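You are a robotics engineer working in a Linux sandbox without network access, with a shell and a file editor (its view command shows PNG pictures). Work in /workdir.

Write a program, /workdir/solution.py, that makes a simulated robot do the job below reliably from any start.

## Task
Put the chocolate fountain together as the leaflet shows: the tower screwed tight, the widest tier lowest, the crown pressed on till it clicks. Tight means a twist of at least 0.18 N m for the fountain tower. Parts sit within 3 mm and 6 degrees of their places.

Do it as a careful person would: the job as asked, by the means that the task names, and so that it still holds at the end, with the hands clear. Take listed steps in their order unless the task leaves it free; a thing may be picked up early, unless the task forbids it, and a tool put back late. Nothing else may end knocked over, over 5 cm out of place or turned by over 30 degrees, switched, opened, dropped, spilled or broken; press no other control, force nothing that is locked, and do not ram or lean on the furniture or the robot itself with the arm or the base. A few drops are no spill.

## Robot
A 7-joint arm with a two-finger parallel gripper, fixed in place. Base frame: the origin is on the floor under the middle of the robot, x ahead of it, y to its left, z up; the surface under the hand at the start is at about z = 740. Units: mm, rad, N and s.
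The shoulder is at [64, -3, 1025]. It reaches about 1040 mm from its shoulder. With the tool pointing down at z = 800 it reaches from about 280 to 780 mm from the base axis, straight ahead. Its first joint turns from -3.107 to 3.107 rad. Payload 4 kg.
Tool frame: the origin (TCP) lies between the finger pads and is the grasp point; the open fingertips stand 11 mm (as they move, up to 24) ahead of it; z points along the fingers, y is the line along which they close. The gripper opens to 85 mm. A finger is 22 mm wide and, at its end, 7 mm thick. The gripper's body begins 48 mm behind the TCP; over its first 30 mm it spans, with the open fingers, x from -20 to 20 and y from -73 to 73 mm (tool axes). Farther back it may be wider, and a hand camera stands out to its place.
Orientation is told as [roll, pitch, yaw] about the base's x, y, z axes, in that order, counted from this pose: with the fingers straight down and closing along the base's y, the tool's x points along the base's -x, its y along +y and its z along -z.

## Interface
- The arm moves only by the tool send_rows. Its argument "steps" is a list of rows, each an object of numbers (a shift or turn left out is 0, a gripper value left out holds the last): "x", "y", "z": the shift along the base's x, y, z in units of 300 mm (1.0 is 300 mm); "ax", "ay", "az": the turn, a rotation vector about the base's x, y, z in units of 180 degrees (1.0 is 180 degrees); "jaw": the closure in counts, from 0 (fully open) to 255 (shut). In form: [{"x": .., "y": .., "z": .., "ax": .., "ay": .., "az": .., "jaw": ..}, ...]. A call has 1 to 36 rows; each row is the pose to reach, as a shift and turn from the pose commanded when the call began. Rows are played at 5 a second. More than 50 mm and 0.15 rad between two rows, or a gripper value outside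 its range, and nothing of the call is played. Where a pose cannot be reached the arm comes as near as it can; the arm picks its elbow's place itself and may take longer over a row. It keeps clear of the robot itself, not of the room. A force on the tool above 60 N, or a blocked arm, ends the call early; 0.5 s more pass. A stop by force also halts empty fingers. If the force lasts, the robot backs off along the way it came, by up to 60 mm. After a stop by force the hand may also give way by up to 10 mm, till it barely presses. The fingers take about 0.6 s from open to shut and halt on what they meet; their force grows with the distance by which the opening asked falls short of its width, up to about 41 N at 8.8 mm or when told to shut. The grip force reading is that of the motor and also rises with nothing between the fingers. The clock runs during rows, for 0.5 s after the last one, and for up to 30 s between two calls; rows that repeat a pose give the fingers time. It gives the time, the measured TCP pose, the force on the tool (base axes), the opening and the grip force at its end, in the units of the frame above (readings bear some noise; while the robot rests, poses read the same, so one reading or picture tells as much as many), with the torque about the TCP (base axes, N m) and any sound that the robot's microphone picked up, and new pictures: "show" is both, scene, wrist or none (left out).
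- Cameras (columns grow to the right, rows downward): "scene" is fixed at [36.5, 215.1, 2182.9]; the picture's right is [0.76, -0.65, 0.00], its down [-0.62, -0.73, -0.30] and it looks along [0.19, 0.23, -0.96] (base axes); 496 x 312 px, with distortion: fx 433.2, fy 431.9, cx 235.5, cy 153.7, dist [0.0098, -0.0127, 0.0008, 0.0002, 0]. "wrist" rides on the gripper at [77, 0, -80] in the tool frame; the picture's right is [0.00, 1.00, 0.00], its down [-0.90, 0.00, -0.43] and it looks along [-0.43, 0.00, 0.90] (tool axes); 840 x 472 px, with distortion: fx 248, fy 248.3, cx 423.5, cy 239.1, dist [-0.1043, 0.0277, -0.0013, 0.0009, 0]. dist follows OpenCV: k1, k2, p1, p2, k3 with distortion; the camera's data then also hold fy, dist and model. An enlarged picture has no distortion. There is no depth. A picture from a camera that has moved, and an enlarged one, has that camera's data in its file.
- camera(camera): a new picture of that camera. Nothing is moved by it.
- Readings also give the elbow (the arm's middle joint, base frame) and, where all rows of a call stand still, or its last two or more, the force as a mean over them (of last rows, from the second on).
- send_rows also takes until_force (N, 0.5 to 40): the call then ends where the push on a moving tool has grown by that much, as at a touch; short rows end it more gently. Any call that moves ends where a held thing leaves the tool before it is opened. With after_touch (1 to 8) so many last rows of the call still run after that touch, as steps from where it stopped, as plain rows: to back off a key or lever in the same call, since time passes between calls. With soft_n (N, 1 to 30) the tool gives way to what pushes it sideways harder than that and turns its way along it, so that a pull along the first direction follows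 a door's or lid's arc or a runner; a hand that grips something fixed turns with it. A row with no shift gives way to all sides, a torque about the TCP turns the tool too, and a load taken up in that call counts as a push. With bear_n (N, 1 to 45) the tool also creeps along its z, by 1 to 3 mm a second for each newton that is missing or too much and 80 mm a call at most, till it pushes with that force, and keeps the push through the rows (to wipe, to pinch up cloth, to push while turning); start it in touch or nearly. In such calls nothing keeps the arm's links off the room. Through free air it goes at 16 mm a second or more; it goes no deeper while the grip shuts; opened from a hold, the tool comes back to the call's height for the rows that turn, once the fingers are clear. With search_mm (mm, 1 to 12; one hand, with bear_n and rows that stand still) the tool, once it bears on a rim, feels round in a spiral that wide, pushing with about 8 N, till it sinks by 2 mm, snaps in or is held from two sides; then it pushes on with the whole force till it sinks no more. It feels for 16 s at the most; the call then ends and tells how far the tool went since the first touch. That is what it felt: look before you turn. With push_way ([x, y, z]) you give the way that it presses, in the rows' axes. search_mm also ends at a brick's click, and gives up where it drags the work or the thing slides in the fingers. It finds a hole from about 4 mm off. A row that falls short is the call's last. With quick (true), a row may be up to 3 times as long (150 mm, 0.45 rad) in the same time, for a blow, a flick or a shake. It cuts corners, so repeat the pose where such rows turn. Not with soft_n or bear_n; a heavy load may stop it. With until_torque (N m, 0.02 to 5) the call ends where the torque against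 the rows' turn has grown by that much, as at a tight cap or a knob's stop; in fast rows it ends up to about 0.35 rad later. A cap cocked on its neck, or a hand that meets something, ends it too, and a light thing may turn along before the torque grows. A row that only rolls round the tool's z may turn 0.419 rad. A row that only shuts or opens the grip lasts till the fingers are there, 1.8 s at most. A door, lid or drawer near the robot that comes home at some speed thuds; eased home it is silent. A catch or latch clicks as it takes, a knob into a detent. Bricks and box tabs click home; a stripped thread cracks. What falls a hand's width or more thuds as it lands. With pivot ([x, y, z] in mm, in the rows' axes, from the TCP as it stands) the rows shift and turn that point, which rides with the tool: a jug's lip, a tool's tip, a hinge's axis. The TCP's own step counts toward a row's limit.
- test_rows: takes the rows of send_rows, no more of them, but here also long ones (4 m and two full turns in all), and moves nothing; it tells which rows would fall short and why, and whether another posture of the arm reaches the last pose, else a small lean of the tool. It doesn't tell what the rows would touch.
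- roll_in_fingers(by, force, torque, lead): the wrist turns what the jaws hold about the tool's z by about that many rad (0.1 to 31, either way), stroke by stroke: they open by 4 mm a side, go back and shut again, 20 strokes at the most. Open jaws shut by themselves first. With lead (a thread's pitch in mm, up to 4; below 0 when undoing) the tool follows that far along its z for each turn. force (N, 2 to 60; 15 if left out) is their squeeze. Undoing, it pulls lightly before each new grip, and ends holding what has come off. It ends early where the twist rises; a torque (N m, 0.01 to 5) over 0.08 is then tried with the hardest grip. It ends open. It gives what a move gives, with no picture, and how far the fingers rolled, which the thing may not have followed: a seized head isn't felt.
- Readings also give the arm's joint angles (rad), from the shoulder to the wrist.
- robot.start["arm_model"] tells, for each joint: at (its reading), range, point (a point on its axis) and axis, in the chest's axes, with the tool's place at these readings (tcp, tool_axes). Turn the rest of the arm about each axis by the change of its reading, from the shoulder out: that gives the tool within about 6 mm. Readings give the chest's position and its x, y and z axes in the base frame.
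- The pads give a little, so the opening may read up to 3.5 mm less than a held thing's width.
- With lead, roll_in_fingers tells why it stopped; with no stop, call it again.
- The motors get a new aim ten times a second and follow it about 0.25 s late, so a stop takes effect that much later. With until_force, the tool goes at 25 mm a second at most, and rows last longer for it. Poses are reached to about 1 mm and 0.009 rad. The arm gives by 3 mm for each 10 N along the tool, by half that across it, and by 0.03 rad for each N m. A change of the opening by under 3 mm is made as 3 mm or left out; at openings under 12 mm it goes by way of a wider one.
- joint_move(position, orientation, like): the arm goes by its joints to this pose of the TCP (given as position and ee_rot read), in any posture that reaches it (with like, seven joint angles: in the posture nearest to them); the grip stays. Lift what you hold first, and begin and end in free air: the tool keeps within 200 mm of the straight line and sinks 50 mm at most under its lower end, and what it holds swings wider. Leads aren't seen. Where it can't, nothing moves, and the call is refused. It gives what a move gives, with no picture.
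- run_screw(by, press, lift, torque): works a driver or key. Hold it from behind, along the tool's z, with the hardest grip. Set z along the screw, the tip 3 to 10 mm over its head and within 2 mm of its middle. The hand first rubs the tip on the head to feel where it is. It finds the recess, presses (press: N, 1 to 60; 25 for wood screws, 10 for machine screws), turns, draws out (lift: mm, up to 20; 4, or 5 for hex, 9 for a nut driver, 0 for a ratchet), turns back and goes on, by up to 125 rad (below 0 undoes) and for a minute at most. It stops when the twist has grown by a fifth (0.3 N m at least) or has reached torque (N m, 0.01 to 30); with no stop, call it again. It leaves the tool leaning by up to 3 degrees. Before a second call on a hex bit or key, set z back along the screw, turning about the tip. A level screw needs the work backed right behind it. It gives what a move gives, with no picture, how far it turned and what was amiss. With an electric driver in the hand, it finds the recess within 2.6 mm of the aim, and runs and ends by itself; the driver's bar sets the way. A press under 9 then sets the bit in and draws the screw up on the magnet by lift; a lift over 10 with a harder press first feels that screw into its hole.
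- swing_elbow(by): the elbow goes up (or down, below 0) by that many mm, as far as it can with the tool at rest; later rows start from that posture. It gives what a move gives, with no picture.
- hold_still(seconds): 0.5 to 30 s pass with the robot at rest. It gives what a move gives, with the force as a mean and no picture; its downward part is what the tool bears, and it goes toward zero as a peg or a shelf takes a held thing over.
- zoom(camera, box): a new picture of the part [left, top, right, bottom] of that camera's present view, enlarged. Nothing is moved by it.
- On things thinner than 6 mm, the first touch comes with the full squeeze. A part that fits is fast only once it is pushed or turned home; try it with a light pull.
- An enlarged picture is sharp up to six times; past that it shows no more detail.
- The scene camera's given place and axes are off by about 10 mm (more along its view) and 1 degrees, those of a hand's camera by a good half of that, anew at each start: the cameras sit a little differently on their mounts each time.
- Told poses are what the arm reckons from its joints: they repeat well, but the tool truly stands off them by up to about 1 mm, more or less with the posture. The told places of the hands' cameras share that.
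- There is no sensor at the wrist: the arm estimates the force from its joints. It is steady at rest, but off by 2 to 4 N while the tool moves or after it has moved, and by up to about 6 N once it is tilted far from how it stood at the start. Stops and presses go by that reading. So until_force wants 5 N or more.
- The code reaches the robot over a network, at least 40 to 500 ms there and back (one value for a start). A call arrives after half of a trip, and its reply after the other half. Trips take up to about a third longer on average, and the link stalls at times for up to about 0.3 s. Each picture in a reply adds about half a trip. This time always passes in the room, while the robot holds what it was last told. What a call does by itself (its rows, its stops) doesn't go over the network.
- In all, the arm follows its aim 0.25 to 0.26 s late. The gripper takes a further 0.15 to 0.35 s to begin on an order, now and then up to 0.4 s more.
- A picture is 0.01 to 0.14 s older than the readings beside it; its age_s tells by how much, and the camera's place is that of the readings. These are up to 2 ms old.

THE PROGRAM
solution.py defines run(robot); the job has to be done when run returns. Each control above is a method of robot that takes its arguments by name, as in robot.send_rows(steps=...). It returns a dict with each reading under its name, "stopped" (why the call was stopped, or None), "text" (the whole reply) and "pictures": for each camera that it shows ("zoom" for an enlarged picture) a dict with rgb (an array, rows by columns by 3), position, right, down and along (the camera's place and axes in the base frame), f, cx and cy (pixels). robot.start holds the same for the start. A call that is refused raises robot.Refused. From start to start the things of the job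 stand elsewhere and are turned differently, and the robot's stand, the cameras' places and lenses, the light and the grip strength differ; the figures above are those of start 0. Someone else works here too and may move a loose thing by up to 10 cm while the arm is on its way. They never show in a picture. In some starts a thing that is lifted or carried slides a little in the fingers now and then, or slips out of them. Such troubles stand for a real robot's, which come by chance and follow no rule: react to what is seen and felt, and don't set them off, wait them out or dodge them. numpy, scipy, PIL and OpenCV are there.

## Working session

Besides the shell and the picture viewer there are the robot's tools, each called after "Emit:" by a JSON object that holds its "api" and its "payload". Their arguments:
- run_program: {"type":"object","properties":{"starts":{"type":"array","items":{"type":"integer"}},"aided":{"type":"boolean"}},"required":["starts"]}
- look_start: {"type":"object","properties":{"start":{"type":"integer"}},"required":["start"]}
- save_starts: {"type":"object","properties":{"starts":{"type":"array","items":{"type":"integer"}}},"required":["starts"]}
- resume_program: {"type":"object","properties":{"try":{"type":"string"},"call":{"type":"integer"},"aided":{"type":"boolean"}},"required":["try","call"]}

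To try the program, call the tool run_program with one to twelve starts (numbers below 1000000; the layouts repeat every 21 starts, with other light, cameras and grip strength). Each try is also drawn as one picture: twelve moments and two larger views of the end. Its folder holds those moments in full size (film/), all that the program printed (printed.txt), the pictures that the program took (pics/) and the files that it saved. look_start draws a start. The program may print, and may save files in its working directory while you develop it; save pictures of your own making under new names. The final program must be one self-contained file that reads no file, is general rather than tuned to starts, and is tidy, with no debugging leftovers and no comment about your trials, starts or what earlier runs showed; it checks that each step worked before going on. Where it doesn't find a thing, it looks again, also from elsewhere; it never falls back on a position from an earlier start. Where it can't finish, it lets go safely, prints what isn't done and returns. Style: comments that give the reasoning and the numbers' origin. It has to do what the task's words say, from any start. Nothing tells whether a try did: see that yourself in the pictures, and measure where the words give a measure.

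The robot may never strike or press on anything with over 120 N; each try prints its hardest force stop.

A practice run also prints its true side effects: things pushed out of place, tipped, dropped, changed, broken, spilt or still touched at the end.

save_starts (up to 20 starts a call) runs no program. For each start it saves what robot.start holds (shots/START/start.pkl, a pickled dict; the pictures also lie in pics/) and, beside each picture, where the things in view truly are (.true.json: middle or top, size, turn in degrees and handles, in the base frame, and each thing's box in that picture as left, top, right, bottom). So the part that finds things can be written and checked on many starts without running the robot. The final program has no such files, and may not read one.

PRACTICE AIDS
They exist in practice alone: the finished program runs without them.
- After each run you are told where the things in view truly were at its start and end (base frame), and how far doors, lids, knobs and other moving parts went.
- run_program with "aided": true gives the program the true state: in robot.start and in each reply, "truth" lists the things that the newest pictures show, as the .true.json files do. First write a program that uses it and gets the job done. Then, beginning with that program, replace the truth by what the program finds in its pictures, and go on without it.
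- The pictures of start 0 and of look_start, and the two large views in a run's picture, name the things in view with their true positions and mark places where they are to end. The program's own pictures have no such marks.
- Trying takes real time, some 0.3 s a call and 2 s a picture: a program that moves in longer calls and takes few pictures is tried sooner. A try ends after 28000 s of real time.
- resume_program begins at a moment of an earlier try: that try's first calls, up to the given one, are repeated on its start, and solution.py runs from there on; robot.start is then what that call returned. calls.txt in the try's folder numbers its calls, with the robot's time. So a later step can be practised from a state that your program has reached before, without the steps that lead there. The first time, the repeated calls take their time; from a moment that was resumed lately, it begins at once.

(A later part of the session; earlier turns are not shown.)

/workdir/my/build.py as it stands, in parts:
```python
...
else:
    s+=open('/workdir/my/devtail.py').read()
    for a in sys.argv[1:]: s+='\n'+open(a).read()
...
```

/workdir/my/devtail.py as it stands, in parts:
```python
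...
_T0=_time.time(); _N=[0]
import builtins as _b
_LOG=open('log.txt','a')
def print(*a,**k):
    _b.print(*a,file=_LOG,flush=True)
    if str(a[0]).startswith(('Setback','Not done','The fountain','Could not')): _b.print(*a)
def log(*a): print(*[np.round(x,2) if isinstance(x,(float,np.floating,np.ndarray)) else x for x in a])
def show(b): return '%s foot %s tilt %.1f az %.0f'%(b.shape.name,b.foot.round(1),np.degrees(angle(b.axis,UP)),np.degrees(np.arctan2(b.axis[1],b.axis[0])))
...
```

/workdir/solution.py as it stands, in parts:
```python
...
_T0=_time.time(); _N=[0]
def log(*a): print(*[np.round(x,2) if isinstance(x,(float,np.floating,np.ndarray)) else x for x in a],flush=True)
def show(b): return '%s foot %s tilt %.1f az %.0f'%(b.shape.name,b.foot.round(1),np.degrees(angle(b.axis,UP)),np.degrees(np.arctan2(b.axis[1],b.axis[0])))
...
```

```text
  TRUTH fountain board [322.0, 501.0, 766.0] [740.0, 792.0] tilt 0 yaw -45.0
  wider 0.39 0.39
  held [ 0.71 -0.55 -1.66] [ 0.12 -1.53  0.52] y -0.92 0.16 0.39 0.0
    [dbg 040 held]
Could not draw back: the place is out of reach.
== checkpoint 280 end t=539 real 566
Not done: tower, auger, widest tier, spacer sleeve, wide tier, spacer sleeve, narrow tier, spacer sleeve, narrowest tier, crown

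start 9: the program ran to its end; ended at 778 s after 448 calls; force stops 0; side effects: none; picture: runs/025_start9/film.png
truly, at the start (base frame, mm): fountain motor middle [559.0, 196.0, 806.0], turned -91.0 degrees; fountain bowl middle [650.0, 484.0, 773.0], turned -91.0 degrees; sealing ring middle [702.0, 328.0, 763.0], turned -91.0 degrees; spiral auger middle [690.0, -42.0, 853.0], turned -91.0 degrees; widest tier middle [491.0, 372.0, 770.0], turned -91.0 degrees; spacer sleeve middle [727.0, 144.0, 763.0], turned 90.0 degrees; wide tier middle [476.0, 22.0, 769.0], turned -91.0 degrees; spacer sleeve middle [668.0, -218.0, 759.0], turned 141.0 degrees; narrow tier middle [475.0, 522.0, 768.0], turned -91.0 degrees; spacer sleeve middle [514.0, -84.0, 763.0], turned 43.0 degrees; narrowest tier middle [559.0, -217.0, 764.0], turned 38.0 degrees; fountain tower middle [725.0, 20.0, 848.0], turned -65.0 degrees; fountain crown middle [642.0, 24.0, 766.0], turned 14.0 degrees; fountain board middle [579.0, 195.0, 766.0], turned -91.0 degrees
truly, at the end (base frame, mm): fountain motor middle [559.0, 195.0, 806.0], turned -91.0 degrees; fountain bowl middle [560.0, 195.0, 858.0], turned -126.0 degrees; spiral auger middle [560.0, 194.0, 961.0], turned -50.0 degrees; widest tier middle [560.0, 196.0, 887.0], turned -100.0 degrees; wide tier middle [560.0, 196.0, 928.0], turned -62.0 degrees; narrow tier middle [560.0, 196.0, 969.0], turned -130.0 degrees; narrowest tier middle [560.0, 196.0, 1010.0], turned 108.0 degrees; fountain tower middle [559.0, 195.0, 943.0], turned -55.0 degrees; fountain crown middle [559.0, 195.0, 1042.0], turned 15.0 degrees; fountain board middle [580.0, 195.0, 766.0], turned -91.0 degrees
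 0.0 46
  vantage -19.94 -70.01 0.0 46
  guide [-1.23 -0.    1.12] 0.78 0.0
    [dbg 089 guide]
  route 1 [0.2  0.14 0.09 0.17 0.14 0.23 0.24]
  held [ 0.02 -0.01  0.01] [0.01 0.05 0.01] y 0.68 -0.0 0.94 0.96
    [dbg 090 held]
  TRUTH fountain motor [559.0, 195.0, 806.0] [752.0, 860.0] tilt 0 yaw -91.0
  TRUTH narrowest tier [559.0, 196.0, 1091.0] [1076.0, 1106.0] tilt 0 yaw 108.0
  down stopped in row 13: the force o [-0.31  0.15  1.9 ] [-1.2, -1.8, 0.3] [0.14, -0.38, 0.37]
  held [-0.24 -0.01  0.03] [ 0.04 -0.51  0.04] y 0.69 0.0 0.89 0.91
    [dbg 091 held]
  part off [0.31 0.05 0.64] tilt 0.16
  on stack [0.23 0.2  0.72] 0.07 0.81 0.84
    [dbg 092 check]
  TRUTH fountain motor [559.0, 195.0, 806.0] [752.0, 860.0] tilt 0 yaw -91.0
  TRUTH narrowest tier [560.0, 196.0, 1010.0] [995.0, 1025.0] tilt 0 yaw 108.0
== checkpoint 411 crown t=725 real 671
grip crown True 0.71 tilt 15.0 [-7.25  0.   35.21] open 76
  seen crown foot [642.1  23.5 751.5] tilt 0.2 az -53 moved [-1.09 -0.69  0.01] 0.98 0.0
    [dbg 093 take]
  seen crown foot [642.1  23.5 751.6] tilt 0.2 az -66 moved [0.01 0.06 0.09] 0.96 0.0
    [dbg 094 take]
  gap 56.1 41.6 [0.0, 0.8, -1.4]
  held [-0.14  1.2  -1.55] [-0.04 -0.4  -0.01] y 0.72 -0.0 0.95 0.0
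    [dbg 095 held]
  route 1 [0.4  0.64 0.   0.45 0.54 0.72 0.48]
  held [-0.02 -0.01  0.02] [ 0.03 -0.05  0.01] y 0.71 -0.0 0.93 0.0
    [dbg 096 held]
  vantage 20.54 -34.82 0.0 54
  vantage -19.93 -34.36 0.0 54
  guide [ 0.14 -0.36  1.29] 0.89 0.0
    [dbg 097 guide]
  route 1 [0.09 0.06 0.09 0.4  0.05 0.39 0.18]
  held [0.   0.01 0.  ] [-0.03  0.01 -0.01] y 0.71 -0.0 0.93 0.0
    [dbg 098 held]
  TRUTH fountain motor [559.0, 195.0, 806.0] [752.0, 860.0] tilt 0 yaw -91.0
  TRUTH fountain crown [559.0, 195.0, 1090.0] [1076.0, 1104.0] tilt 0 yaw 15.0
  NOTE 764.0 snap stopped in row 14: the force on the tool changed by as much as was asked; the commanded pose now lies on the row's line, as far along as the tool got [ 557.4  196.4 1064.8] 56.1
  down stopped in row 14: the force o [-0.59  0.1   1.4 ] [-0.1, -0.2, -1.7] [-0.14, 0.02, -0.02]
  held [-0.   -0.02 -0.18] [ 0.04 -0.13  0.01] y 0.7 -0.0 0.94 0.0
    [dbg 099 held]
  part off [-0.35  0.33  0.44] tilt 0.12
  on stack [-0.    0.4   0.19] 0.15 0.96 0.0
    [dbg 100 check]
  TRUTH fountain motor [559.0, 195.0, 806.0] [752.0, 860.0] tilt 0 yaw -91.0
  TRUTH fountain crown [559.0, 195.0, 1042.0] [1028.0, 1056.0] tilt 0 yaw 15.0
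== checkpoint 448 end t=777 real 709
The fountain is together.

start 10: the program ran to its end; ended at 302 s after 165 calls; force stops 0; side effects: choc seal is still touched; picture: runs/025_start10/film.png
truly, at the start (base frame, mm): fountain motor middle [238.0, 486.0, 806.0], turned -45.0 degrees; fountain bowl middle [93.0, 752.0, 773.0], turned -45.0 degrees; sealing ring middle [241.0, 681.0, 763.0], turned -45.0 degrees; spiral auger middle [499.0, 416.0, 853.0], turned -45.0 degrees; widest tier middle [63.0, 559.0, 770.0], turned -45.0 degrees; spacer sleeve middle [363.0, 554.0, 763.0], turned 25.0 degrees; wide tier middle [555.0, 252.0, 769.0], turned -158.0 degrees; spacer sleeve middle [385.0, 439.0, 763.0], turned -103.0 degrees; narrow tier middle [-74.0, 636.0, 768.0], turned 45.0 degrees; spacer sleeve middle [484.0, 152.0, 759.0], turned -44.0 degrees; narrowest tier middle [386.0, 204.0, 767.0], turned -45.0 degrees; fountain tower middle [460.0, 359.0, 772.0], turned 72.0 degrees; fountain crown middle [625.0, 397.0, 760.0], turned 28.0 degrees; fountain board middle [252.0, 501.0, 766.0], turned -45.0 degrees
truly, at the end (base frame, mm): fountain motor middle [238.0, 486.0, 806.0], turned -45.0 degrees; fountain bowl middle [238.0, 486.0, 858.0], turned -114.0 degrees; sealing ring middle [26.0, 556.0, 1103.0], turned -36.0 degrees; spiral auger middle [499.0, 416.0, 853.0], turned -45.0 degrees; widest tier middle [63.0, 559.0, 770.0], turned -45.0 degrees; spacer sleeve middle [363.0, 554.0, 763.0], turned 26.0 degrees; wide tier middle [555.0, 252.0, 769.0], turned -158.0 degrees; spacer sleeve middle [385.0, 439.0, 763.0], turned -103.0 degrees; narrow tier middle [-74.0, 636.0, 768.0], turned 45.0 degrees; spacer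 sleeve middle [484.0, 152.0, 759.0], turned -44.0 degrees; narrowest tier middle [386.0, 204.0, 767.0], turned -45.0 degrees; fountain tower middle [460.0, 359.0, 772.0], turned 72.0 degrees; fountain crown middle [625.0, 397.0, 760.0], turned 28.0 degrees; fountain board middle [252.0, 501.0, 766.0], turned -45.0 degrees
of reach.
  TRUTH fountain motor [238.0, 486.0, 806.0] [752.0, 860.0] tilt 0 yaw -45.0
  TRUTH fountain bowl [238.0, 486.0, 858.0] [837.0, 879.0] tilt 0 yaw -114.0
  TRUTH sealing ring [26.0, 556.0, 1103.0] [1089.0, 1117.0] tilt 21 yaw -37.0
  TRUTH spiral auger [499.0, 416.0, 853.0] [752.0, 954.0] tilt 0 yaw -45.0
  TRUTH widest tier [63.0, 559.0, 770.0] [752.0, 788.0] tilt 0 yaw -45.0
  TRUTH spacer sleeve [363.0, 554.0, 763.0] [752.0, 774.0] tilt 0 yaw 26.0
  TRUTH wide tier [555.0, 252.0, 769.0] [752.0, 786.0] tilt 0 yaw -158.0
  TRUTH narrow tier [-74.0, 636.0, 768.0] [752.0, 784.0] tilt 0 yaw 45.0
  TRUTH spacer sleeve [484.0, 152.0, 759.0] [740.0, 778.0] tilt 26 yaw -44.0
  TRUTH narrowest tier [386.0, 204.0, 767.0] [752.0, 782.0] tilt 0 yaw -45.0
  TRUTH fountain tower [460.0, 359.0, 772.0] [745.0, 799.0] tilt 92 yaw 72.0
  TRUTH fountain crown [625.0, 397.0, 760.0] [735.0, 784.0] tilt 18 yaw 28.0
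  TRUTH fountain board [252.0, 501.0, 766.0] [740.0, 792.0] tilt 0 yaw -45.0
== checkpoint 151 sealing ring t=278 real 267
stack 0.59 0.82 [0.01 0.   1.59]
  held [-0.01 -0.   -0.05] [-0.05  0.03 -0.  ] y 0.8 -0.07 0.94 0.99
    [dbg 020 held]
Setback: the place is out of reach.
  TRUTH fountain motor [238.0, 486.0, 806.0] [752.0, 860.0] tilt 0 yaw -45.0
  TRUTH fountain bowl [238.0, 486.0, 858.0] [837.0, 879.0] tilt 0 yaw -114.0
  TRUTH sealing ring [26.0, 556.0, 1103.0] [1089.0, 1117.0] tilt 21 yaw -36.0
  TRUTH spiral auger [499.0, 416.0, 853.0] [752.0, 954.0] tilt 0 yaw -45.0
  TRUTH widest tier [63.0, 559.0, 770.0] [752.0, 788.0] tilt 0 yaw -45.0
  TRUTH spacer sleeve [363.0, 554.0, 763.0] [752.0, 774.0] tilt 0 yaw 26.0
  TRUTH wide tier [555.0, 252.0, 769.0] [752.0, 786.0] tilt 0 yaw -158.0
  TRUTH narrow tier [-74.0, 636.0, 768.0] [752.0, 784.0] tilt 0 yaw 45.0
  TRUTH spacer sleeve [484.0, 152.0, 759.0] [740.0, 778.0] tilt 26 yaw -44.0
  TRUTH narrowest tier [386.0, 204.0, 767.0] [752.0, 782.0] tilt 0 yaw -45.0
  TRUTH fountain tower [460.0, 359.0, 772.0] [745.0, 799.0] tilt 92 yaw 72.0
  TRUTH fountain crown [625.0, 397.0, 760.0] [735.0, 784.0] tilt 18 yaw 28.0
  TRUTH fountain board [252.0, 501.0, 766.0] [740.0, 792.0] tilt 0 yaw -45.0
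  held [-0.   -0.    0.01] [-0.01  0.01 -0.  ] y 0.8 -0.07 0.94 0.99
    [dbg 021 held]
Could not draw back: the place is out of reach.
== checkpoint 165 end t=299 real 290
Not done: sealing ring, tower, auger, widest tier, spacer sleeve, wide tier, spacer sleeve, narrow tier, spacer sleeve, narrowest tier, crown
```

```bash
cd /workdir && python3 - <<'EOF'
p='my/devtail.py'; s=open(p).read()
s=s.replace("def log(*a): print(*[np.round(x,2) if isinstance(x,(float,np.floating,np.ndarray)) else x for x in a],flush=True)",
"""import builtins as _b
_LOG=open('log.txt','a')
def print(*a,**k):
    _b.print(*a,file=_LOG,flush=True)
    if str(a[0]).startswith(('Setback','Not done','The fountain','Could not')): _b.print(*a)
def log(*a): print(*[np.round(x,2) if isinstance(x,(float,np.floating,np.ndarray)) else x for x in a])""")
open(p,'w').write(s)
EOF
for s in 1 2 3 4 5 6 7 8 9 10; do echo "--- $s"; grep -n "Setback\|NOTE\|NO TOUCH\|search\|touch \|wider" runs/025_start$s/printed.txt | cut -c1-170 | awk 'NR<=12'; done
```

```text
--- 1
56:Setback: the sealing ring is not in the fingers.
125:Setback: the tower is no longer where it was.
167:  wider 0.35 0.39
171:  wider 0.38 0.43
178:  wider 0.41 0.4
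184:  wider 0.5 0.47
190:  wider 0.44 0.44
195:  down NO TOUCH [ 0.15 -0.23 -6.56] [0.3, -3.1, -2.2]
196:  wider 0.52 0.52
202:  wider 0.46 0.46
207:  down NO TOUCH [-0.43  0.02 -6.35] [-0.8, -1.7, -1.9]
208:  wider 0.49 0.49
--- 2
102:  NOTE 277.3 None stopped in row 5: the held thing left the tool; the commanded pose is now the measured one [289.4 463.  866.2] 46.1
103:  search stopped in row 5: the held thing left the tool; the commanded pose is now the measured one [ 0.27 -3.94  5.28]
105:Setback: the sealing ring is not in the fingers.
162:Setback: the tower is not to be seen.
216:Setback: the tower is not to be seen.
270:Setback: the tower is not to be seen.
326:Setback: there is no room to grip the tower.
389:Setback: the place is out of reach.
428:  NOTE 1015.2 None stopped in row 12: the arm was blocked (forearm on something outside); the commanded pose is now the measured one [ 302.9  609.1 1120.8] 32.9
430:Setback: the arm fell short on its way: stopped in row 12: the arm was blocked (forearm on something outside); the commanded pose is now the measured one.
492:  NOTE 1239.9 None the twist at the wrist rose to the torque asked for [ 290.5  475.4 1030.1] 51.1
501:Setback: there is no room to grip the auger.
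--- 3
56:Setback: the sealing ring is not in the fingers.
100:Setback: the sealing ring is not in the fingers.
202:  NOTE 512.1 None the twist at the wrist rose to the torque asked for [ 283.   303.8 1027.7] 51.2
233:  wider 0.56 0.62
315:  search None [-2.41 -3.69  0.36]
370:  NOTE 851.3 thud stopped in row 8: the held thing left the tool; the commanded pose is now the measured one [653.1 393.5 935.8] 28.0
372:Setback: the arm fell short on its way: stopped in row 8: the held thing left the tool; the commanded pose is now the measured one.
473:Setback: the spacer sleeve is not to be seen.
508:Setback: the spacer sleeve is no longer where it was.
547:Setback: the spacer sleeve is no longer where it was.
580:Setback: the spacer sleeve is no longer where it was.
616:Setback: the spacer sleeve is no longer where it was.
--- 4
54:Setback: the sealing ring is not in the fingers.
123:Setback: the place is out of reach.
146:Setback: the place is out of reach.
165:Setback: the place is out of reach.
184:Setback: the place is out of reach.
203:Setback: the place is out of reach.
222:Setback: the place is out of reach.
--- 5
50:  wider 0.57 0.72
82:Setback: the sealing ring is not in the fingers.
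184:  NOTE 506.4 None the twist at the wrist rose to the torque asked for [ 240.8  420.7 1029.6] 51.4
454:  NOTE 1051.5 None stopped in row 18: the arm was blocked (upper arm on something outside); the commanded pose is now the measured one [ 332.8  497.  1204.2] 44.4
456:Setback: the arm fell short on its way: stopped in row 18: the arm was blocked (upper arm on something outside); the commanded pose is now the measured one.
526:  NOTE 1163.4 snap None [ 241.4  415.5 1061.9] 56.2
--- 6
55:Setback: the sealing ring is not in the fingers.
101:Setback: the place is out of reach.
122:Setback: the place is out of reach.
141:Setback: the place is out of reach.
160:Setback: the place is out of reach.
179:Setback: the place is out of reach.
198:Setback: the place is out of reach.
--- 7
91:  wider 0.53 0.93
97:Setback: the sealing ring is not in the fingers.
187:  NOTE 582.9 None the twist at the wrist rose to the torque asked for [ 222.   423.8 1030. ] 51.3
228:Setback: the auger is no longer where it was.
380:  NOTE 1018.8 None stopped in row 7: the arm was blocked (forearm on something outside); the commanded pose is now the measured one [392.8 335.8 795.7] 59.1
381:  touch stopped in row 7: the arm was blocked (forearm on something outside); the commanded pose is now the measured one [ 2.82  7.04 22.2 ] [-1.3, 1.8, 0.6]
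382:Setback: the fingers met something on their way to the spacer sleeve.
426:  NOTE 1147.3 None stopped in row 5: the arm was blocked (forearm on something outside); the commanded pose is now the measured one [392.5 334.7 804.6] 60.5
427:  touch stopped in row 5: the arm was blocked (forearm on something outside); the commanded pose is now the measured one [ 2.79  6.49 26.51] [-0.8, 1.9, 1.3]
428:Setback: the fingers met something on their way to the spacer sleeve.
474:  NOTE 1275.4 None stopped in row 7: the arm was blocked (forearm on something outside); the commanded pose is now the measured one [392.6 334.2 799.1] 60.5
475:  touch stopped in row 7: the arm was blocked (forearm on something outside); the commanded pose is now the measured one [ 3.18  5.94 21.36] [-1.7, 0.7, 1.5]
--- 8
55:Setback: the sealing ring is not in the fingers.
128:  wider 0.18 0.34
134:  wider 0.27 0.35
137:Setback: the tower lies askew in the fingers.
157:  wider 0.21 0.36
162:  wider 0.42 0.4
172:  wider 0.43 0.43
177:  down NO TOUCH [ 0.07  0.14 -6.11] [-1.8, -1.4, -4.5]
178:  wider 0.42 0.47
184:  wider 0.41 0.42
189:  down NO TOUCH [-0.16  0.51 -5.11] [-0.8, 1.2, -3.7]
190:  wider 0.39 0.41
--- 9
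110:  NOTE 314.5 None the twist at the wrist rose to the torque asked for [ 559.5  195.  1030.2] 50.8
394:  NOTE 764.0 snap stopped in row 14: the force on the tool changed by as much as was asked; the commanded pose now lies on the row's line, as far along as the tool go
--- 10
67:Setback: the place is out of reach.
89:Setback: the place is out of reach.
107:Setback: the place is out of reach.
125:Setback: the place is out of reach.
143:Setback: the place is out of reach.
161:Setback: the place is out of reach.
179:Setback: the place is out of reach.
```

```bash
cd /workdir && f(){ echo "--- $1"; sed -n "$2p" runs/025_start$1/printed.txt | grep -v "TRUTH.*\(motor\|tier\|sleeve\|crown\|board\|auger\|leaflet\)\|found" | cut -c1-190; }; f 1 42,60; f 1 108,170; f 10 42,70; f 4 44,56; f 4 100,124
```

```text
--- 1
  held [-0.09  0.08 -0.8 ] [ 0.25  0.09 -0.05] y -63.96 -0.54 0.76 0.56
    [dbg 008 held]
  part off [1.29 0.03 3.13] tilt 0.32
  on stack [0.31 0.14 2.34] 0.17 0.71 0.68
    [dbg 009 check]
  TRUTH fountain bowl [220.0, 472.0, 858.0] [837.0, 879.0] tilt 0 yaw -1.0
== checkpoint 69 sealing ring t=133 real 150
grip sealing ring True 1.47 tilt 15.0 [-3.75  0.   24.04] open 66
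  seen sealing ring foot [273.6 706.9 759.8] tilt 0.8 az 150 moved [ 0.86  0.33 -1.01] 0.94 0.99
    [dbg 010 take]
  seen sealing ring foot [273.8 706.8 759.8] tilt 0.8 az 139 moved [ 0.18 -0.13  0.  ] 0.93 0.98
    [dbg 011 take]
  gap 46.4 0.1 [-0.2, -0.3, -0.6]
Setback: the sealing ring is not in the fingers.
  TRUTH fountain bowl [220.0, 472.0, 858.0] [837.0, 879.0] tilt 0 yaw -1.0
  TRUTH sealing ring [273.0, 708.0, 763.0] [760.0, 766.0] tilt 0 yaw -46.0
--- 1
    [dbg 018 guide]
  held [ 0.01 -0.   -0.02] [ 0.05 -0.13  0.04] y 0.04 0.01 0.93 0.0
    [dbg 019 held]
  TRUTH sealing ring [220.0, 473.0, 896.0] [891.0, 902.0] tilt 4 yaw -95.0
  down stopped in row 14: the force o [-0.52  0.39 -0.09] [-1.7, 0.1, -1.2] [0.07, -0.18, 0.01]
  held [ 0.8   0.01 -0.47] [0.01 0.21 0.01] y 0.05 0.01 1.0 0.0
    [dbg 020 held]
  part off [ 0.11 -0.17  0.41] tilt 0.6
  on stack [ 0.21 -0.39  0.32] 0.26 0.96 0.99
    [dbg 021 check]
  TRUTH sealing ring [221.0, 472.0, 844.0] [841.0, 847.0] tilt 0 yaw -94.0
== checkpoint 131 tower t=234 real 267
grip tower True 2.33 tilt 60.0 [-108.25    0.     74.41] open 52
  seen tower foot [516.7 333.2 772.5] tilt 91.4 az 115 moved [-1.13  6.42 -3.32] 0.34 0.21
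    [dbg 022 take]
Setback: the tower is no longer where it was.
  TRUTH fountain bowl [220.0, 472.0, 858.0] [837.0, 879.0] tilt 0 yaw -1.0
  TRUTH sealing ring [221.0, 472.0, 844.0] [841.0, 847.0] tilt 0 yaw -94.0
  TRUTH fountain tower [460.0, 451.0, 772.0] [740.0, 804.0] tilt 92 yaw 21.0
== checkpoint 139 tower t=250 real 279
stack 0.56 0.76 [-0.08 -1.39  1.77]
  vantage 20.24 -0.49 0.0 54
  vantage -20.28 0.42 0.0 54
  on stack [-5.08  2.72  9.92] 2.01 0.19 0.0
    [dbg 023 check]
  TRUTH fountain tower [460.0, 451.0, 772.0] [740.0, 804.0] tilt 92 yaw 21.0
stack 0.55 0.78 [-0.04  0.41  2.06]
    [dbg 024 survey]
== checkpoint 163 tower t=285 real 336
grip tower True 1.9 tilt 75.0 [-96.59   0.    37.79] open 52
  seen tower foot [500.8 364.3 772.8] tilt 90.4 az 115 moved [-1.63  6.24 -3.66] 0.52 0.07
    [dbg 025 take]
  seen tower foot [500.6 364.1 773.4] tilt 91.3 az 115 moved [ 0.26 -0.01 -0.9 ] 0.44 0.14
    [dbg 026 take]
  gap 33.8 26.7 [-2.1, 0.6, 0.0]
  wider 0.35 0.39
  held [-0.65  0.25 -2.25] [ 0.04 -1.5   0.14] y 0.03 0.0 0.35 0.01
    [dbg 027 held]
  route 2 [0.63 0.35 0.04 0.51 1.58 1.13 1.67]
--- 10
    [dbg 008 held]
  part off [-0.01  1.36 20.32] tilt 0.14
  TRUTH fountain bowl [238.0, 486.0, 876.0] [854.0, 898.0] tilt 0 yaw -114.0
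  held [-0.04 -0.09  0.33] [0.04 0.08 0.05] y 64.32 0.54 0.82 0.68
    [dbg 009 held]
  TRUTH fountain bowl [238.0, 485.0, 892.0] [871.0, 914.0] tilt 0 yaw -114.0
  down stopped in row 13: the force o [-0.14  1.41  2.66] [-3.0, 1.1, -2.1] [0.38, -0.12, 0.31]
  held [ 0.3   0.21 -0.37] [-0.15 -0.01 -0.  ] y 64.49 0.54 0.78 0.54
    [dbg 010 held]
  part off [0.05 1.24 3.33] tilt 0.48
  on stack [0.3  0.82 2.47] 0.13 0.69 0.62
    [dbg 011 check]
  TRUTH fountain bowl [238.0, 486.0, 858.0] [837.0, 879.0] tilt 0 yaw -114.0
== checkpoint 75 sealing ring t=154 real 168
grip sealing ring True 1.15 tilt 0.0 [ 0.    0.   22.06] open 66
  seen sealing ring foot [241.9 680.8 759.9] tilt 0.3 az 23 moved [ 1.09 -0.04 -0.12] 0.97 0.98
    [dbg 012 take]
  seen sealing ring foot [242.  680.6 760.1] tilt 0.3 az 22 moved [ 0.13 -0.21  0.21] 0.98 0.99
    [dbg 013 take]
  gap 47.5 3.3 [0.4, -0.7, 1.1]
  held [ 0.43  0.85 -1.67] [-3.4  -0.    0.02] y 0.79 -0.06 0.96 1.0
    [dbg 014 held]
Setback: the place is out of reach.
  TRUTH fountain bowl [238.0, 486.0, 858.0] [837.0, 879.0] tilt 0 yaw -114.0
  TRUTH sealing ring [242.0, 681.0, 799.0] [795.0, 804.0] tilt 4 yaw -44.0
--- 4
    [dbg 009 check]
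  TRUTH fountain bowl [420.0, 307.0, 858.0] [837.0, 879.0] tilt 0 yaw -75.0
== checkpoint 67 sealing ring t=139 real 158
grip sealing ring True 1.01 tilt 0.0 [ 0.    0.   22.06] open 66
  seen sealing ring foot [420.7 499.9 760.1] tilt 0.2 az -111 moved [ 0.68 -0.04 -0.54] 0.95 0.99
    [dbg 010 take]
  seen sealing ring foot [420.7 499.8 759.9] tilt 0.1 az -41 moved [ 0.05 -0.08 -0.14] 0.96 1.0
    [dbg 011 take]
  gap 46.7 0.4 [-1.3, -0.1, -0.2]
Setback: the sealing ring is not in the fingers.
  TRUTH fountain bowl [420.0, 307.0, 858.0] [837.0, 879.0] tilt 0 yaw -75.0
--- 4
    [dbg 014 survey]
stack 0.57 0.75 [ 0.13 -0.02  0.89]
    [dbg 015 survey]
== checkpoint 120 sealing ring t=264 real 387
grip sealing ring True 5.99 tilt 0.0 [ 0.    0.   22.06] open 66
  seen sealing ring foot [422.3 499.6 759.9] tilt 0.2 az 156 moved [ 0.49 -0.13  0.08] 0.97 1.0
    [dbg 016 take]
  seen sealing ring foot [422.2 499.7 760. ] tilt 0.2 az 164 moved [-0.04  0.08  0.04] 0.96 1.0
    [dbg 017 take]
  gap 47.5 2.8 [-0.8, 0.1, -0.4]
  held [ 0.49  1.13 -1.85] [-3.7  -0.07  0.03] y 0.8 -0.06 0.94 1.0
    [dbg 018 held]
Setback: the place is out of reach.
```

```bash
cd /workdir && for s in 1 2 3 4 5 6 7 8 9 10; do echo "--- $s"; awk '/checkpoint.*sealing ring/{on=1} /checkpoint.*tower/{on=0} on' runs/025_start$s/printed.txt | grep "^grip\|  gap\|  held\|  down\|part off\|Setback\|search\|guide \[" | cut -c1-120 | awk 'NR<=16'; done
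```

```text
--- 1
grip sealing ring True 1.47 tilt 15.0 [-3.75  0.   24.04] open 66
  gap 46.4 0.1 [-0.2, -0.3, -0.6]
Setback: the sealing ring is not in the fingers.
grip sealing ring True 6.65 tilt 45.0 [-11.71   0.    21.77] open 66
  gap 47.5 3.3 [-2.0, 0.8, -0.5]
  held [ 0.21 -0.67 -0.83] [0.12 1.3  0.12] y 0.07 0.01 0.93 0.0
  held [ 0.14 -0.03 -0.15] [ 0.06 -0.17  0.05] y 0.04 0.01 0.93 0.0
  guide [0.24 1.23 0.04] 0.8 0.0
  held [ 0.01 -0.   -0.02] [ 0.05 -0.13  0.04] y 0.04 0.01 0.93 0.0
  down stopped in row 14: the force o [-0.52  0.39 -0.09] [-1.7, 0.1, -1.2] [0.07, -0.18, 0.01]
  held [ 0.8   0.01 -0.47] [0.01 0.21 0.01] y 0.05 0.01 1.0 0.0
  part off [ 0.11 -0.17  0.41] tilt 0.6
--- 2
grip sealing ring True 1.46 tilt 15.0 [-3.75  0.   24.04] open 66
  gap 48.0 6.0 [-1.0, 1.6, 1.1]
  held [-1.06 -1.3  -1.29] [ 1.9  -4.93  0.5 ] y -0.86 0.03 0.81 0.89
  held [ 0.53 -0.02 -1.08] [1.99 4.79 0.9 ] y -0.76 0.07 0.96 1.0
  guide [-0.37 -0.89 -0.26] 0.9 0.0
  held [ 0.07 -0.01 -0.09] [0.51 0.2  0.15] y -0.74 0.08 0.97 1.0
  down stopped in row 7: the force on [ 0.17 -0.3  10.51] [-0.7, 1.7, 2.1] [-0.27, -0.3, -0.01]
  held [-0.7   0.02 -1.14] [ -0.34 -14.1   -1.29] y -0.76 0.07 0.92 0.0
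  part off [ 0.08 -0.63 10.91] tilt 13.97
  held [-0.26  0.05  0.46] [-0.12 -4.15 -0.39] y -0.73 0.06 0.92 0.0
  down stopped in row 10: the force o [ 0.27 -0.54  5.28] [-0.8, 1.9, 2.7] [-0.49, 0.03, 0.04]
  search stopped in row 5: the held thing left the tool; the commanded pose is now the measured one [ 0.27 -3.94  5.28]
  down stopped in row 4: the force on [ 0.3  -0.2   5.18] [-0.2, 1.6, 2.4] [-0.45, 0.02, 0.05]
Setback: the sealing ring is not in the fingers.
--- 3
grip sealing ring True 0.93 tilt 0.0 [ 0.    0.   22.06] open 66
  gap 46.7 2.2 [1.2, -0.6, 0.4]
Setback: the sealing ring is not in the fingers.
grip sealing ring True 6.1 tilt 0.0 [ 0.    0.   22.06] open 66
  gap 46.7 1.2 [1.8, -1.1, 1.7]
Setback: the sealing ring is not in the fingers.
grip sealing ring True 11.14 tilt 0.0 [ 0.    0.   22.06] open 66
  gap 48.0 4.2 [0.9, 1.7, 2.2]
  held [-0.42  0.7  -1.04] [-1.73 -0.4   0.  ] y -0.2 -0.03 0.95 1.0
  held [ 0.08  0.02 -0.15] [-0.38 -0.04 -0.  ] y -0.19 -0.04 0.95 0.99
  guide [ 0.38 -1.26 -0.17] 0.75 0.0
  held [ 0.01 -0.   -0.02] [-0.03  0.01 -0.  ] y -0.2 -0.04 0.95 0.99
  down stopped in row 12: the force o [-0.05 -0.2   2.11] [0.2, -0.6, 2.4] [0.07, 0.37, -0.12]
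  held [-0.05 -0.01  0.19] [ 0.13 -0.15  0.01] y -0.2 -0.04 0.96 0.98
  part off [-0.2   0.32  1.47] tilt 0.44
--- 4
grip sealing ring True 1.01 tilt 0.0 [ 0.    0.   22.06] open 66
  gap 46.7 0.4 [-1.3, -0.1, -0.2]
Setback: the sealing ring is not in the fingers.
grip sealing ring True 5.99 tilt 0.0 [ 0.    0.   22.06] open 66
  gap 47.5 2.8 [-0.8, 0.1, -0.4]
  held [ 0.49  1.13 -1.85] [-3.7  -0.07  0.03] y 0.8 -0.06 0.94 1.0
Setback: the place is out of reach.
  held [ 0.01  0.02 -0.07] [-0.48  0.02  0.  ] y 0.8 -0.07 0.92 1.0
Setback: the place is out of reach.
  held [-0.06  0.    0.02] [-0.02 -0.04  0.  ] y 0.8 -0.07 0.93 1.0
Setback: the place is out of reach.
  held [-0.04  0.01  0.  ] [-0.02 -0.03  0.  ] y 0.81 -0.07 0.92 1.0
Setback: the place is out of reach.
  held [-0.05 -0.    0.02] [ 0.01 -0.03  0.  ] y 0.81 -0.07 0.91 1.0
Setback: the place is out of reach.
  held [-0.06 -0.    0.03] [ 0.02 -0.03  0.  ] y 0.8 -0.07 0.91 1.0
--- 5
grip sealing ring True 0.95 tilt 0.0 [ 0.    0.   22.06] open 66
  gap 46.6 0.8 [-0.4, 0.8, 0.5]
Setback: the sealing ring is not in the fingers.
grip sealing ring True 6.11 tilt 0.0 [ 0.    0.   22.06] open 66
  gap 48.1 3.5 [1.1, -0.2, -0.6]
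  held [-0.1   0.63 -0.87] [ 0.25 -0.33 -0.  ] y 0.59 0.0 0.93 0.99
  held [-0.    0.03 -0.07] [-0.21 -0.16 -0.  ] y 0.6 0.0 0.95 0.99
  guide [ 0.69 -0.37 -0.  ] 0.72 0.0
  held [ 0.02  0.   -0.01] [-0.03 -0.   -0.  ] y 0.6 -0.0 0.95 0.99
  down stopped in row 14: the force o [-0.3   0.06  0.11] [2.2, 2.1, -0.1] [-0.49, 0.41, 0.14]
  held [-0.34 -0.03 -0.98] [-0.38 -0.8  -0.  ] y 0.56 -0.01 0.99 0.99
  part off [-0.65  0.16  0.34] tilt 0.88
--- 6
grip sealing ring True 1.53 tilt 15.0 [-3.75  0.   24.04] open 66
  gap 46.5 0.2 [-1.8, -0.3, 1.8]
Setback: the sealing ring is not in the fingers.
grip sealing ring True 6.63 tilt 45.0 [-11.71   0.    21.77] open 66
  gap 47.9 3.4 [-1.0, 0.1, 1.8]
  held [ 1.26  1.7  -1.04] [-1.28 -1.4  -1.3 ] y 1.67 -0.02 0.94 0.0
Setback: the place is out of reach.
  held [ 0.16  0.06 -0.28] [-0.98 -0.93 -1.  ] y 1.65 -0.05 0.94 0.0
Setback: the place is out of reach.
  held [ 0.01  0.03 -0.07] [-0.54 -0.23 -0.56] y 1.64 -0.06 0.95 0.0
Setback: the place is out of reach.
  held [-0.03  0.02 -0.02] [-0.32 -0.08 -0.34] y 1.63 -0.07 0.96 0.0
Setback: the place is out of reach.
  held [-0.05  0.01  0.01] [-0.14  0.01 -0.16] y 1.62 -0.07 0.95 0.0
Setback: the place is out of reach.
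  held [-0.05  0.01  0.01] [-0.09 -0.02 -0.1 ] y 1.63 -0.08 0.95 0.0
--- 7
grip sealing ring True 0.8 tilt 0.0 [ 0.    0.   22.06] open 66
  gap 47.1 2.2 [-0.9, 1.1, -0.1]
  held [-0.11 -0.28 -0.61] [ 0.17 -0.41  0.  ] y 0.05 -0.0 0.91 0.99
  held [-0.09 -0.03  0.01] [ 0.18 -0.32  0.  ] y 0.03 0.0 0.94 0.99
  guide [-0.23 -0.08  0.33] 0.79 0.0
  held [-0.02  0.01  0.03] [ 0.02 -0.05  0.  ] y 0.04 0.0 0.94 0.99
  down stopped in row 14: the force o [-1.06  1.64 -0.51] [-0.1, 0.3, 3.1] [-0.13, 0.09, 0.12]
  held [ -2.21   0.52 -11.21] [-9.88 -6.61 -0.15] y 0.05 -0.17 0.93 0.79
  part off [ 0.72 -0.12 10.02] tilt 11.96
Setback: the sealing ring is not in the fingers.
--- 8
grip sealing ring True 1.52 tilt 15.0 [-3.75  0.   24.04] open 66
  gap 46.9 1.1 [-2.3, 0.4, -0.7]
Setback: the sealing ring is not in the fingers.
grip sealing ring True 6.69 tilt 45.0 [-11.71   0.    21.77] open 66
  gap 47.2 0.4 [-0.4, -2.0, -1.6]
  held [ 0.07  0.8  -1.09] [-0.23  2.03 -0.23] y 1.37 -0.01 0.92 0.0
  held [ 0.05  0.   -0.01] [-0.17  0.81 -0.17] y 1.36 -0.01 0.93 0.0
  guide [-0.15 -1.24  0.46] 0.73 0.0
  held [-0.01  0.01  0.04] [-0.13  0.42 -0.12] y 1.36 -0.02 0.93 0.0
  down stopped in row 14: the force o [-0.11  0.14  0.57] [-1.8, 0.4, 0.6] [0.08, -0.07, 0.0]
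  held [ 0.5  -0.03 -0.26] [0.01 0.13 0.01] y 1.33 -0.02 0.99 0.0
  part off [ 0.19 -0.46  0.66] tilt 0.19
--- 9
grip sealing ring True 1.61 tilt 15.0 [-3.75  0.   24.04] open 66
  gap 47.5 2.9 [0.0, -1.3, -1.1]
  held [-0.81  0.15 -0.42] [ 0.32 -5.78  0.08] y 0.56 0.01 0.84 0.86
  held [-0.14 -0.04  0.18] [-0.04 -1.51 -0.03] y 0.52 0.01 0.86 0.86
  guide [-0.08 -0.5  -0.24] 0.92 0.0
  held [-0.09  0.01  0.12] [-0.04 -0.33 -0.02] y 0.53 0.0 0.86 0.87
  down stopped in row 14: the force o [ 0.54  0.02 -0.87] [-0.7, -0.8, 0.2] [0.26, -0.33, 0.11]
  held [ 0.11  0.04 -2.32] [-0.05 -2.66 -0.03] y 0.57 0.0 0.96 1.0
  part off [0.13 0.   0.3 ] tilt 2.35
--- 10
grip sealing ring True 1.15 tilt 0.0 [ 0.    0.   22.06] open 66
  gap 47.5 3.3 [0.4, -0.7, 1.1]
  held [ 0.43  0.85 -1.67] [-3.4  -0.    0.02] y 0.79 -0.06 0.96 1.0
Setback: the place is out of reach.
  held [ 0.06  0.04 -0.15] [-0.42  0.13 -0.01] y 0.8 -0.07 0.94 1.0
Setback: the place is out of reach.
  held [-0.05  0.    0.01] [-0.04 -0.01  0.  ] y 0.81 -0.07 0.93 0.99
Setback: the place is out of reach.
  held [-0.06 -0.01  0.03] [-0.01 -0.04  0.  ] y 0.8 -0.07 0.94 0.99
Setback: the place is out of reach.
  held [-0.07  0.    0.03] [-0.   -0.01  0.  ] y 0.8 -0.07 0.94 0.99
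Setback: the place is out of reach.
  held [-0.14  0.01  0.12] [ 0.04 -0.09  0.01] y 0.81 -0.07 0.94 0.99
Setback: the place is out of reach.
  held [-0.01 -0.   -0.05] [-0.05  0.03 -0.  ] y 0.8 -0.07 0.94 0.99
Setback: the place is out of reach.
```

```bash
cd /workdir && for r in runs/01[6-9]_* runs/02[0-2]_*; do echo "-- $r"; awk '/^grip sealing ring/{on=1} /^grip tower/{on=0} on' $r/printed.txt | grep "  gap\|  down\|part at\|search" | cut -c1-150 | head -5; done; ls runs/025_start1/dbg | grep jpg | sed -n 24,50p | tr '\n' ' '; sed -n 130,170p runs/025_start1/printed.txt | grep "found tower"; grep "found tower" runs/025_start*/printed.txt | awk -F: '!s[$1]++' | cut -c1-120
```

```text
-- runs/016_start0
  gap 46.7 40.7 [0.2, -0.9, -0.9]
  down stopped in row 7: the force on the tool changed by as much as was asked; the commanded pose now lies on the row's line, as far along as the too
  part at sealing ring foot [262.6 525.3 857.2] tilt 0.2 az 174 seat [261.63 524.84 839.67]
-- runs/016_start3
  gap 46.4 38.0 [3.1, -2.0, -0.5]
  down stopped in row 9: the force on the tool changed by as much as was asked; the commanded pose now lies on the row's line, as far along as the too
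  part at sealing ring foot [283.2 303.5 841.1] tilt 0.5 az -98 seat [283.52 303.54 839.65]
-- runs/017_start3
  gap 47.7 37.4 [1.4, -1.1, 2.0]
  down stopped in row 9: the force on the tool changed by as much as was asked; the commanded pose now lies on the row's line, as far along as the too
  part at sealing ring foot [283.6 303.1 841.1] tilt 0.3 az -138 seat [283.76 303.34 840.02]
-- runs/018_start0
  gap 48.1 4.2 [-0.2, 0.3, 0.8]
  down stopped in row 9: the force on [-0.55 -1.13  2.12] [-0.1, 0.0, 1.5] [-0.17, 0.06, 0.08] []
  part at sealing ring foot [261.5 524.4 842. ] tilt 0.4 az -102 seat [261.63 524.76 840.2 ]
-- runs/018_start3
  gap 47.7 3.9 [2.7, -1.5, 1.2]
  down stopped in row 9: the force on [-0.02 -0.41  2.06] [-0.4, 0.2, 3.0] [-0.04, 0.08, -0.05] []
  part at sealing ring foot [283.6 303.3 841.8] tilt 1.6 az 129 seat [283.59 303.49 840.2 ]
-- runs/019_start3
-- runs/020_start3
-- runs/021_start3
-- runs/022_start0
  gap 46.7 1.3 [-1.0, 0.3, 0.0]
  down stopped in row 10: the force o [-0.51 -0.4   2.67] [-0.3, -1.5, 1.1] [0.03, 0.09, -0.06] []
  part at sealing ring foot [262.5 524.  848.8] tilt 9.6 az 132 seat [261.84 524.53 840.5 ]
-- runs/022_start3
  gap 48.0 5.4 [1.7, -0.4, -0.3]
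  down stopped in row 10: the force o [ 0.19 -0.3   0.78] [-0.3, -0.3, 0.7] [-0.05, 0.04, 0.05] []
  part at sealing ring foot [283.  302.7 840.8] tilt 0.1 az -128 seat [282.95 302.99 840.5 ]
016_held0.jpg 017_held0.jpg 018_guide0.jpg 018_guide1.jpg 019_held0.jpg 020_held0.jpg 021_check0.jpg 022_take0.jpg 023_check0.jpg 023_check1.jpg 024_survey0.jpg 024_survey1.jpg 024_survey2.jpg 024_survey3.jpg 025_take0.jpg 026_take0.jpg 027_held0.jpg 028_held0.jpg 029_guide0.jpg 029_guide1.jpg 030_held0.jpg 031_held0.jpg 032_held0.jpg 033_held0.jpg 034_held0.jpg 035_held0.jpg 036_held0.jpg   found tower foot [501.5 358.  784.7] tilt 95.3 az 115 0.52
runs/025_start1/printed.txt:  found tower foot [514.3 325.8 770.3] tilt 88.7 az 117 0.6
runs/025_start10/printed.txt:  found tower foot [368.9 388.3 773.5] tilt 91.0 az -18 0.81
runs/025_start2/printed.txt:  found tower foot [456.1 593.5 776.6] tilt 92.2 az -176 0.79
runs/025_start3/printed.txt:  found tower foot [421.4 480.9 775.1] tilt 91.7 az -157 0.74
runs/025_start4/printed.txt:  found tower foot [561.4 118.1 774.7] tilt 91.9 az 82 0.83
runs/025_start5/printed.txt:  found tower foot [ 94.6 576.7 774.2] tilt 91.9 az -8 0.8
runs/025_start6/printed.txt:  found tower foot [601.7 572.6 761.6] tilt 86.5 az -160 0.75
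runs/025_start7/printed.txt:  found tower foot [537.8 281.3 773.2] tilt 90.0 az 88 0.8
runs/025_start8/printed.txt:  found tower foot [836.3 395.6 765.3] tilt 90.1 az -139 0.52
runs/025_start9/printed.txt:  found tower foot [726.3  19.7 751.9] tilt 0.1 az -146 0.75
```

```bash
cd /workdir && cat my/mont.py; d=runs/025_start1/dbg; python3 my/mont.py my/m.png 2 0.9 0 $d/022_take0.jpg $d/025_take0.jpg $d/026_take0.jpg $d/027_held0.jpg
```

```text
import sys,cv2,numpy as np,os
# usage: mont.py out cols scale rot files...
out,cols,sc,rot=sys.argv[1],int(sys.argv[2]),float(sys.argv[3]),int(sys.argv[4])
ims=[]
for f in sys.argv[5:]:
    im=cv2.imread(f)
    if rot: im=im[::-1,::-1].copy()
    im=cv2.resize(im,None,fx=sc,fy=sc,interpolation=cv2.INTER_AREA)
    cv2.putText(im,os.path.basename(f)[:-4],(3,14),0,0.5,(0,255,255),1)
    ims.append(im)
H=max(i.shape[0] for i in ims);W=max(i.shape[1] for i in ims)
ims=[cv2.copyMakeBorder(i,0,H-i.shape[0],0,W-i.shape[1],0) for i in ims]
while len(ims)%cols: ims.append(np.zeros_like(ims[0]))
cv2.imwrite(out,np.vstack([np.hstack(ims[i:i+cols]) for i in range(0,len(ims),cols)]))
```

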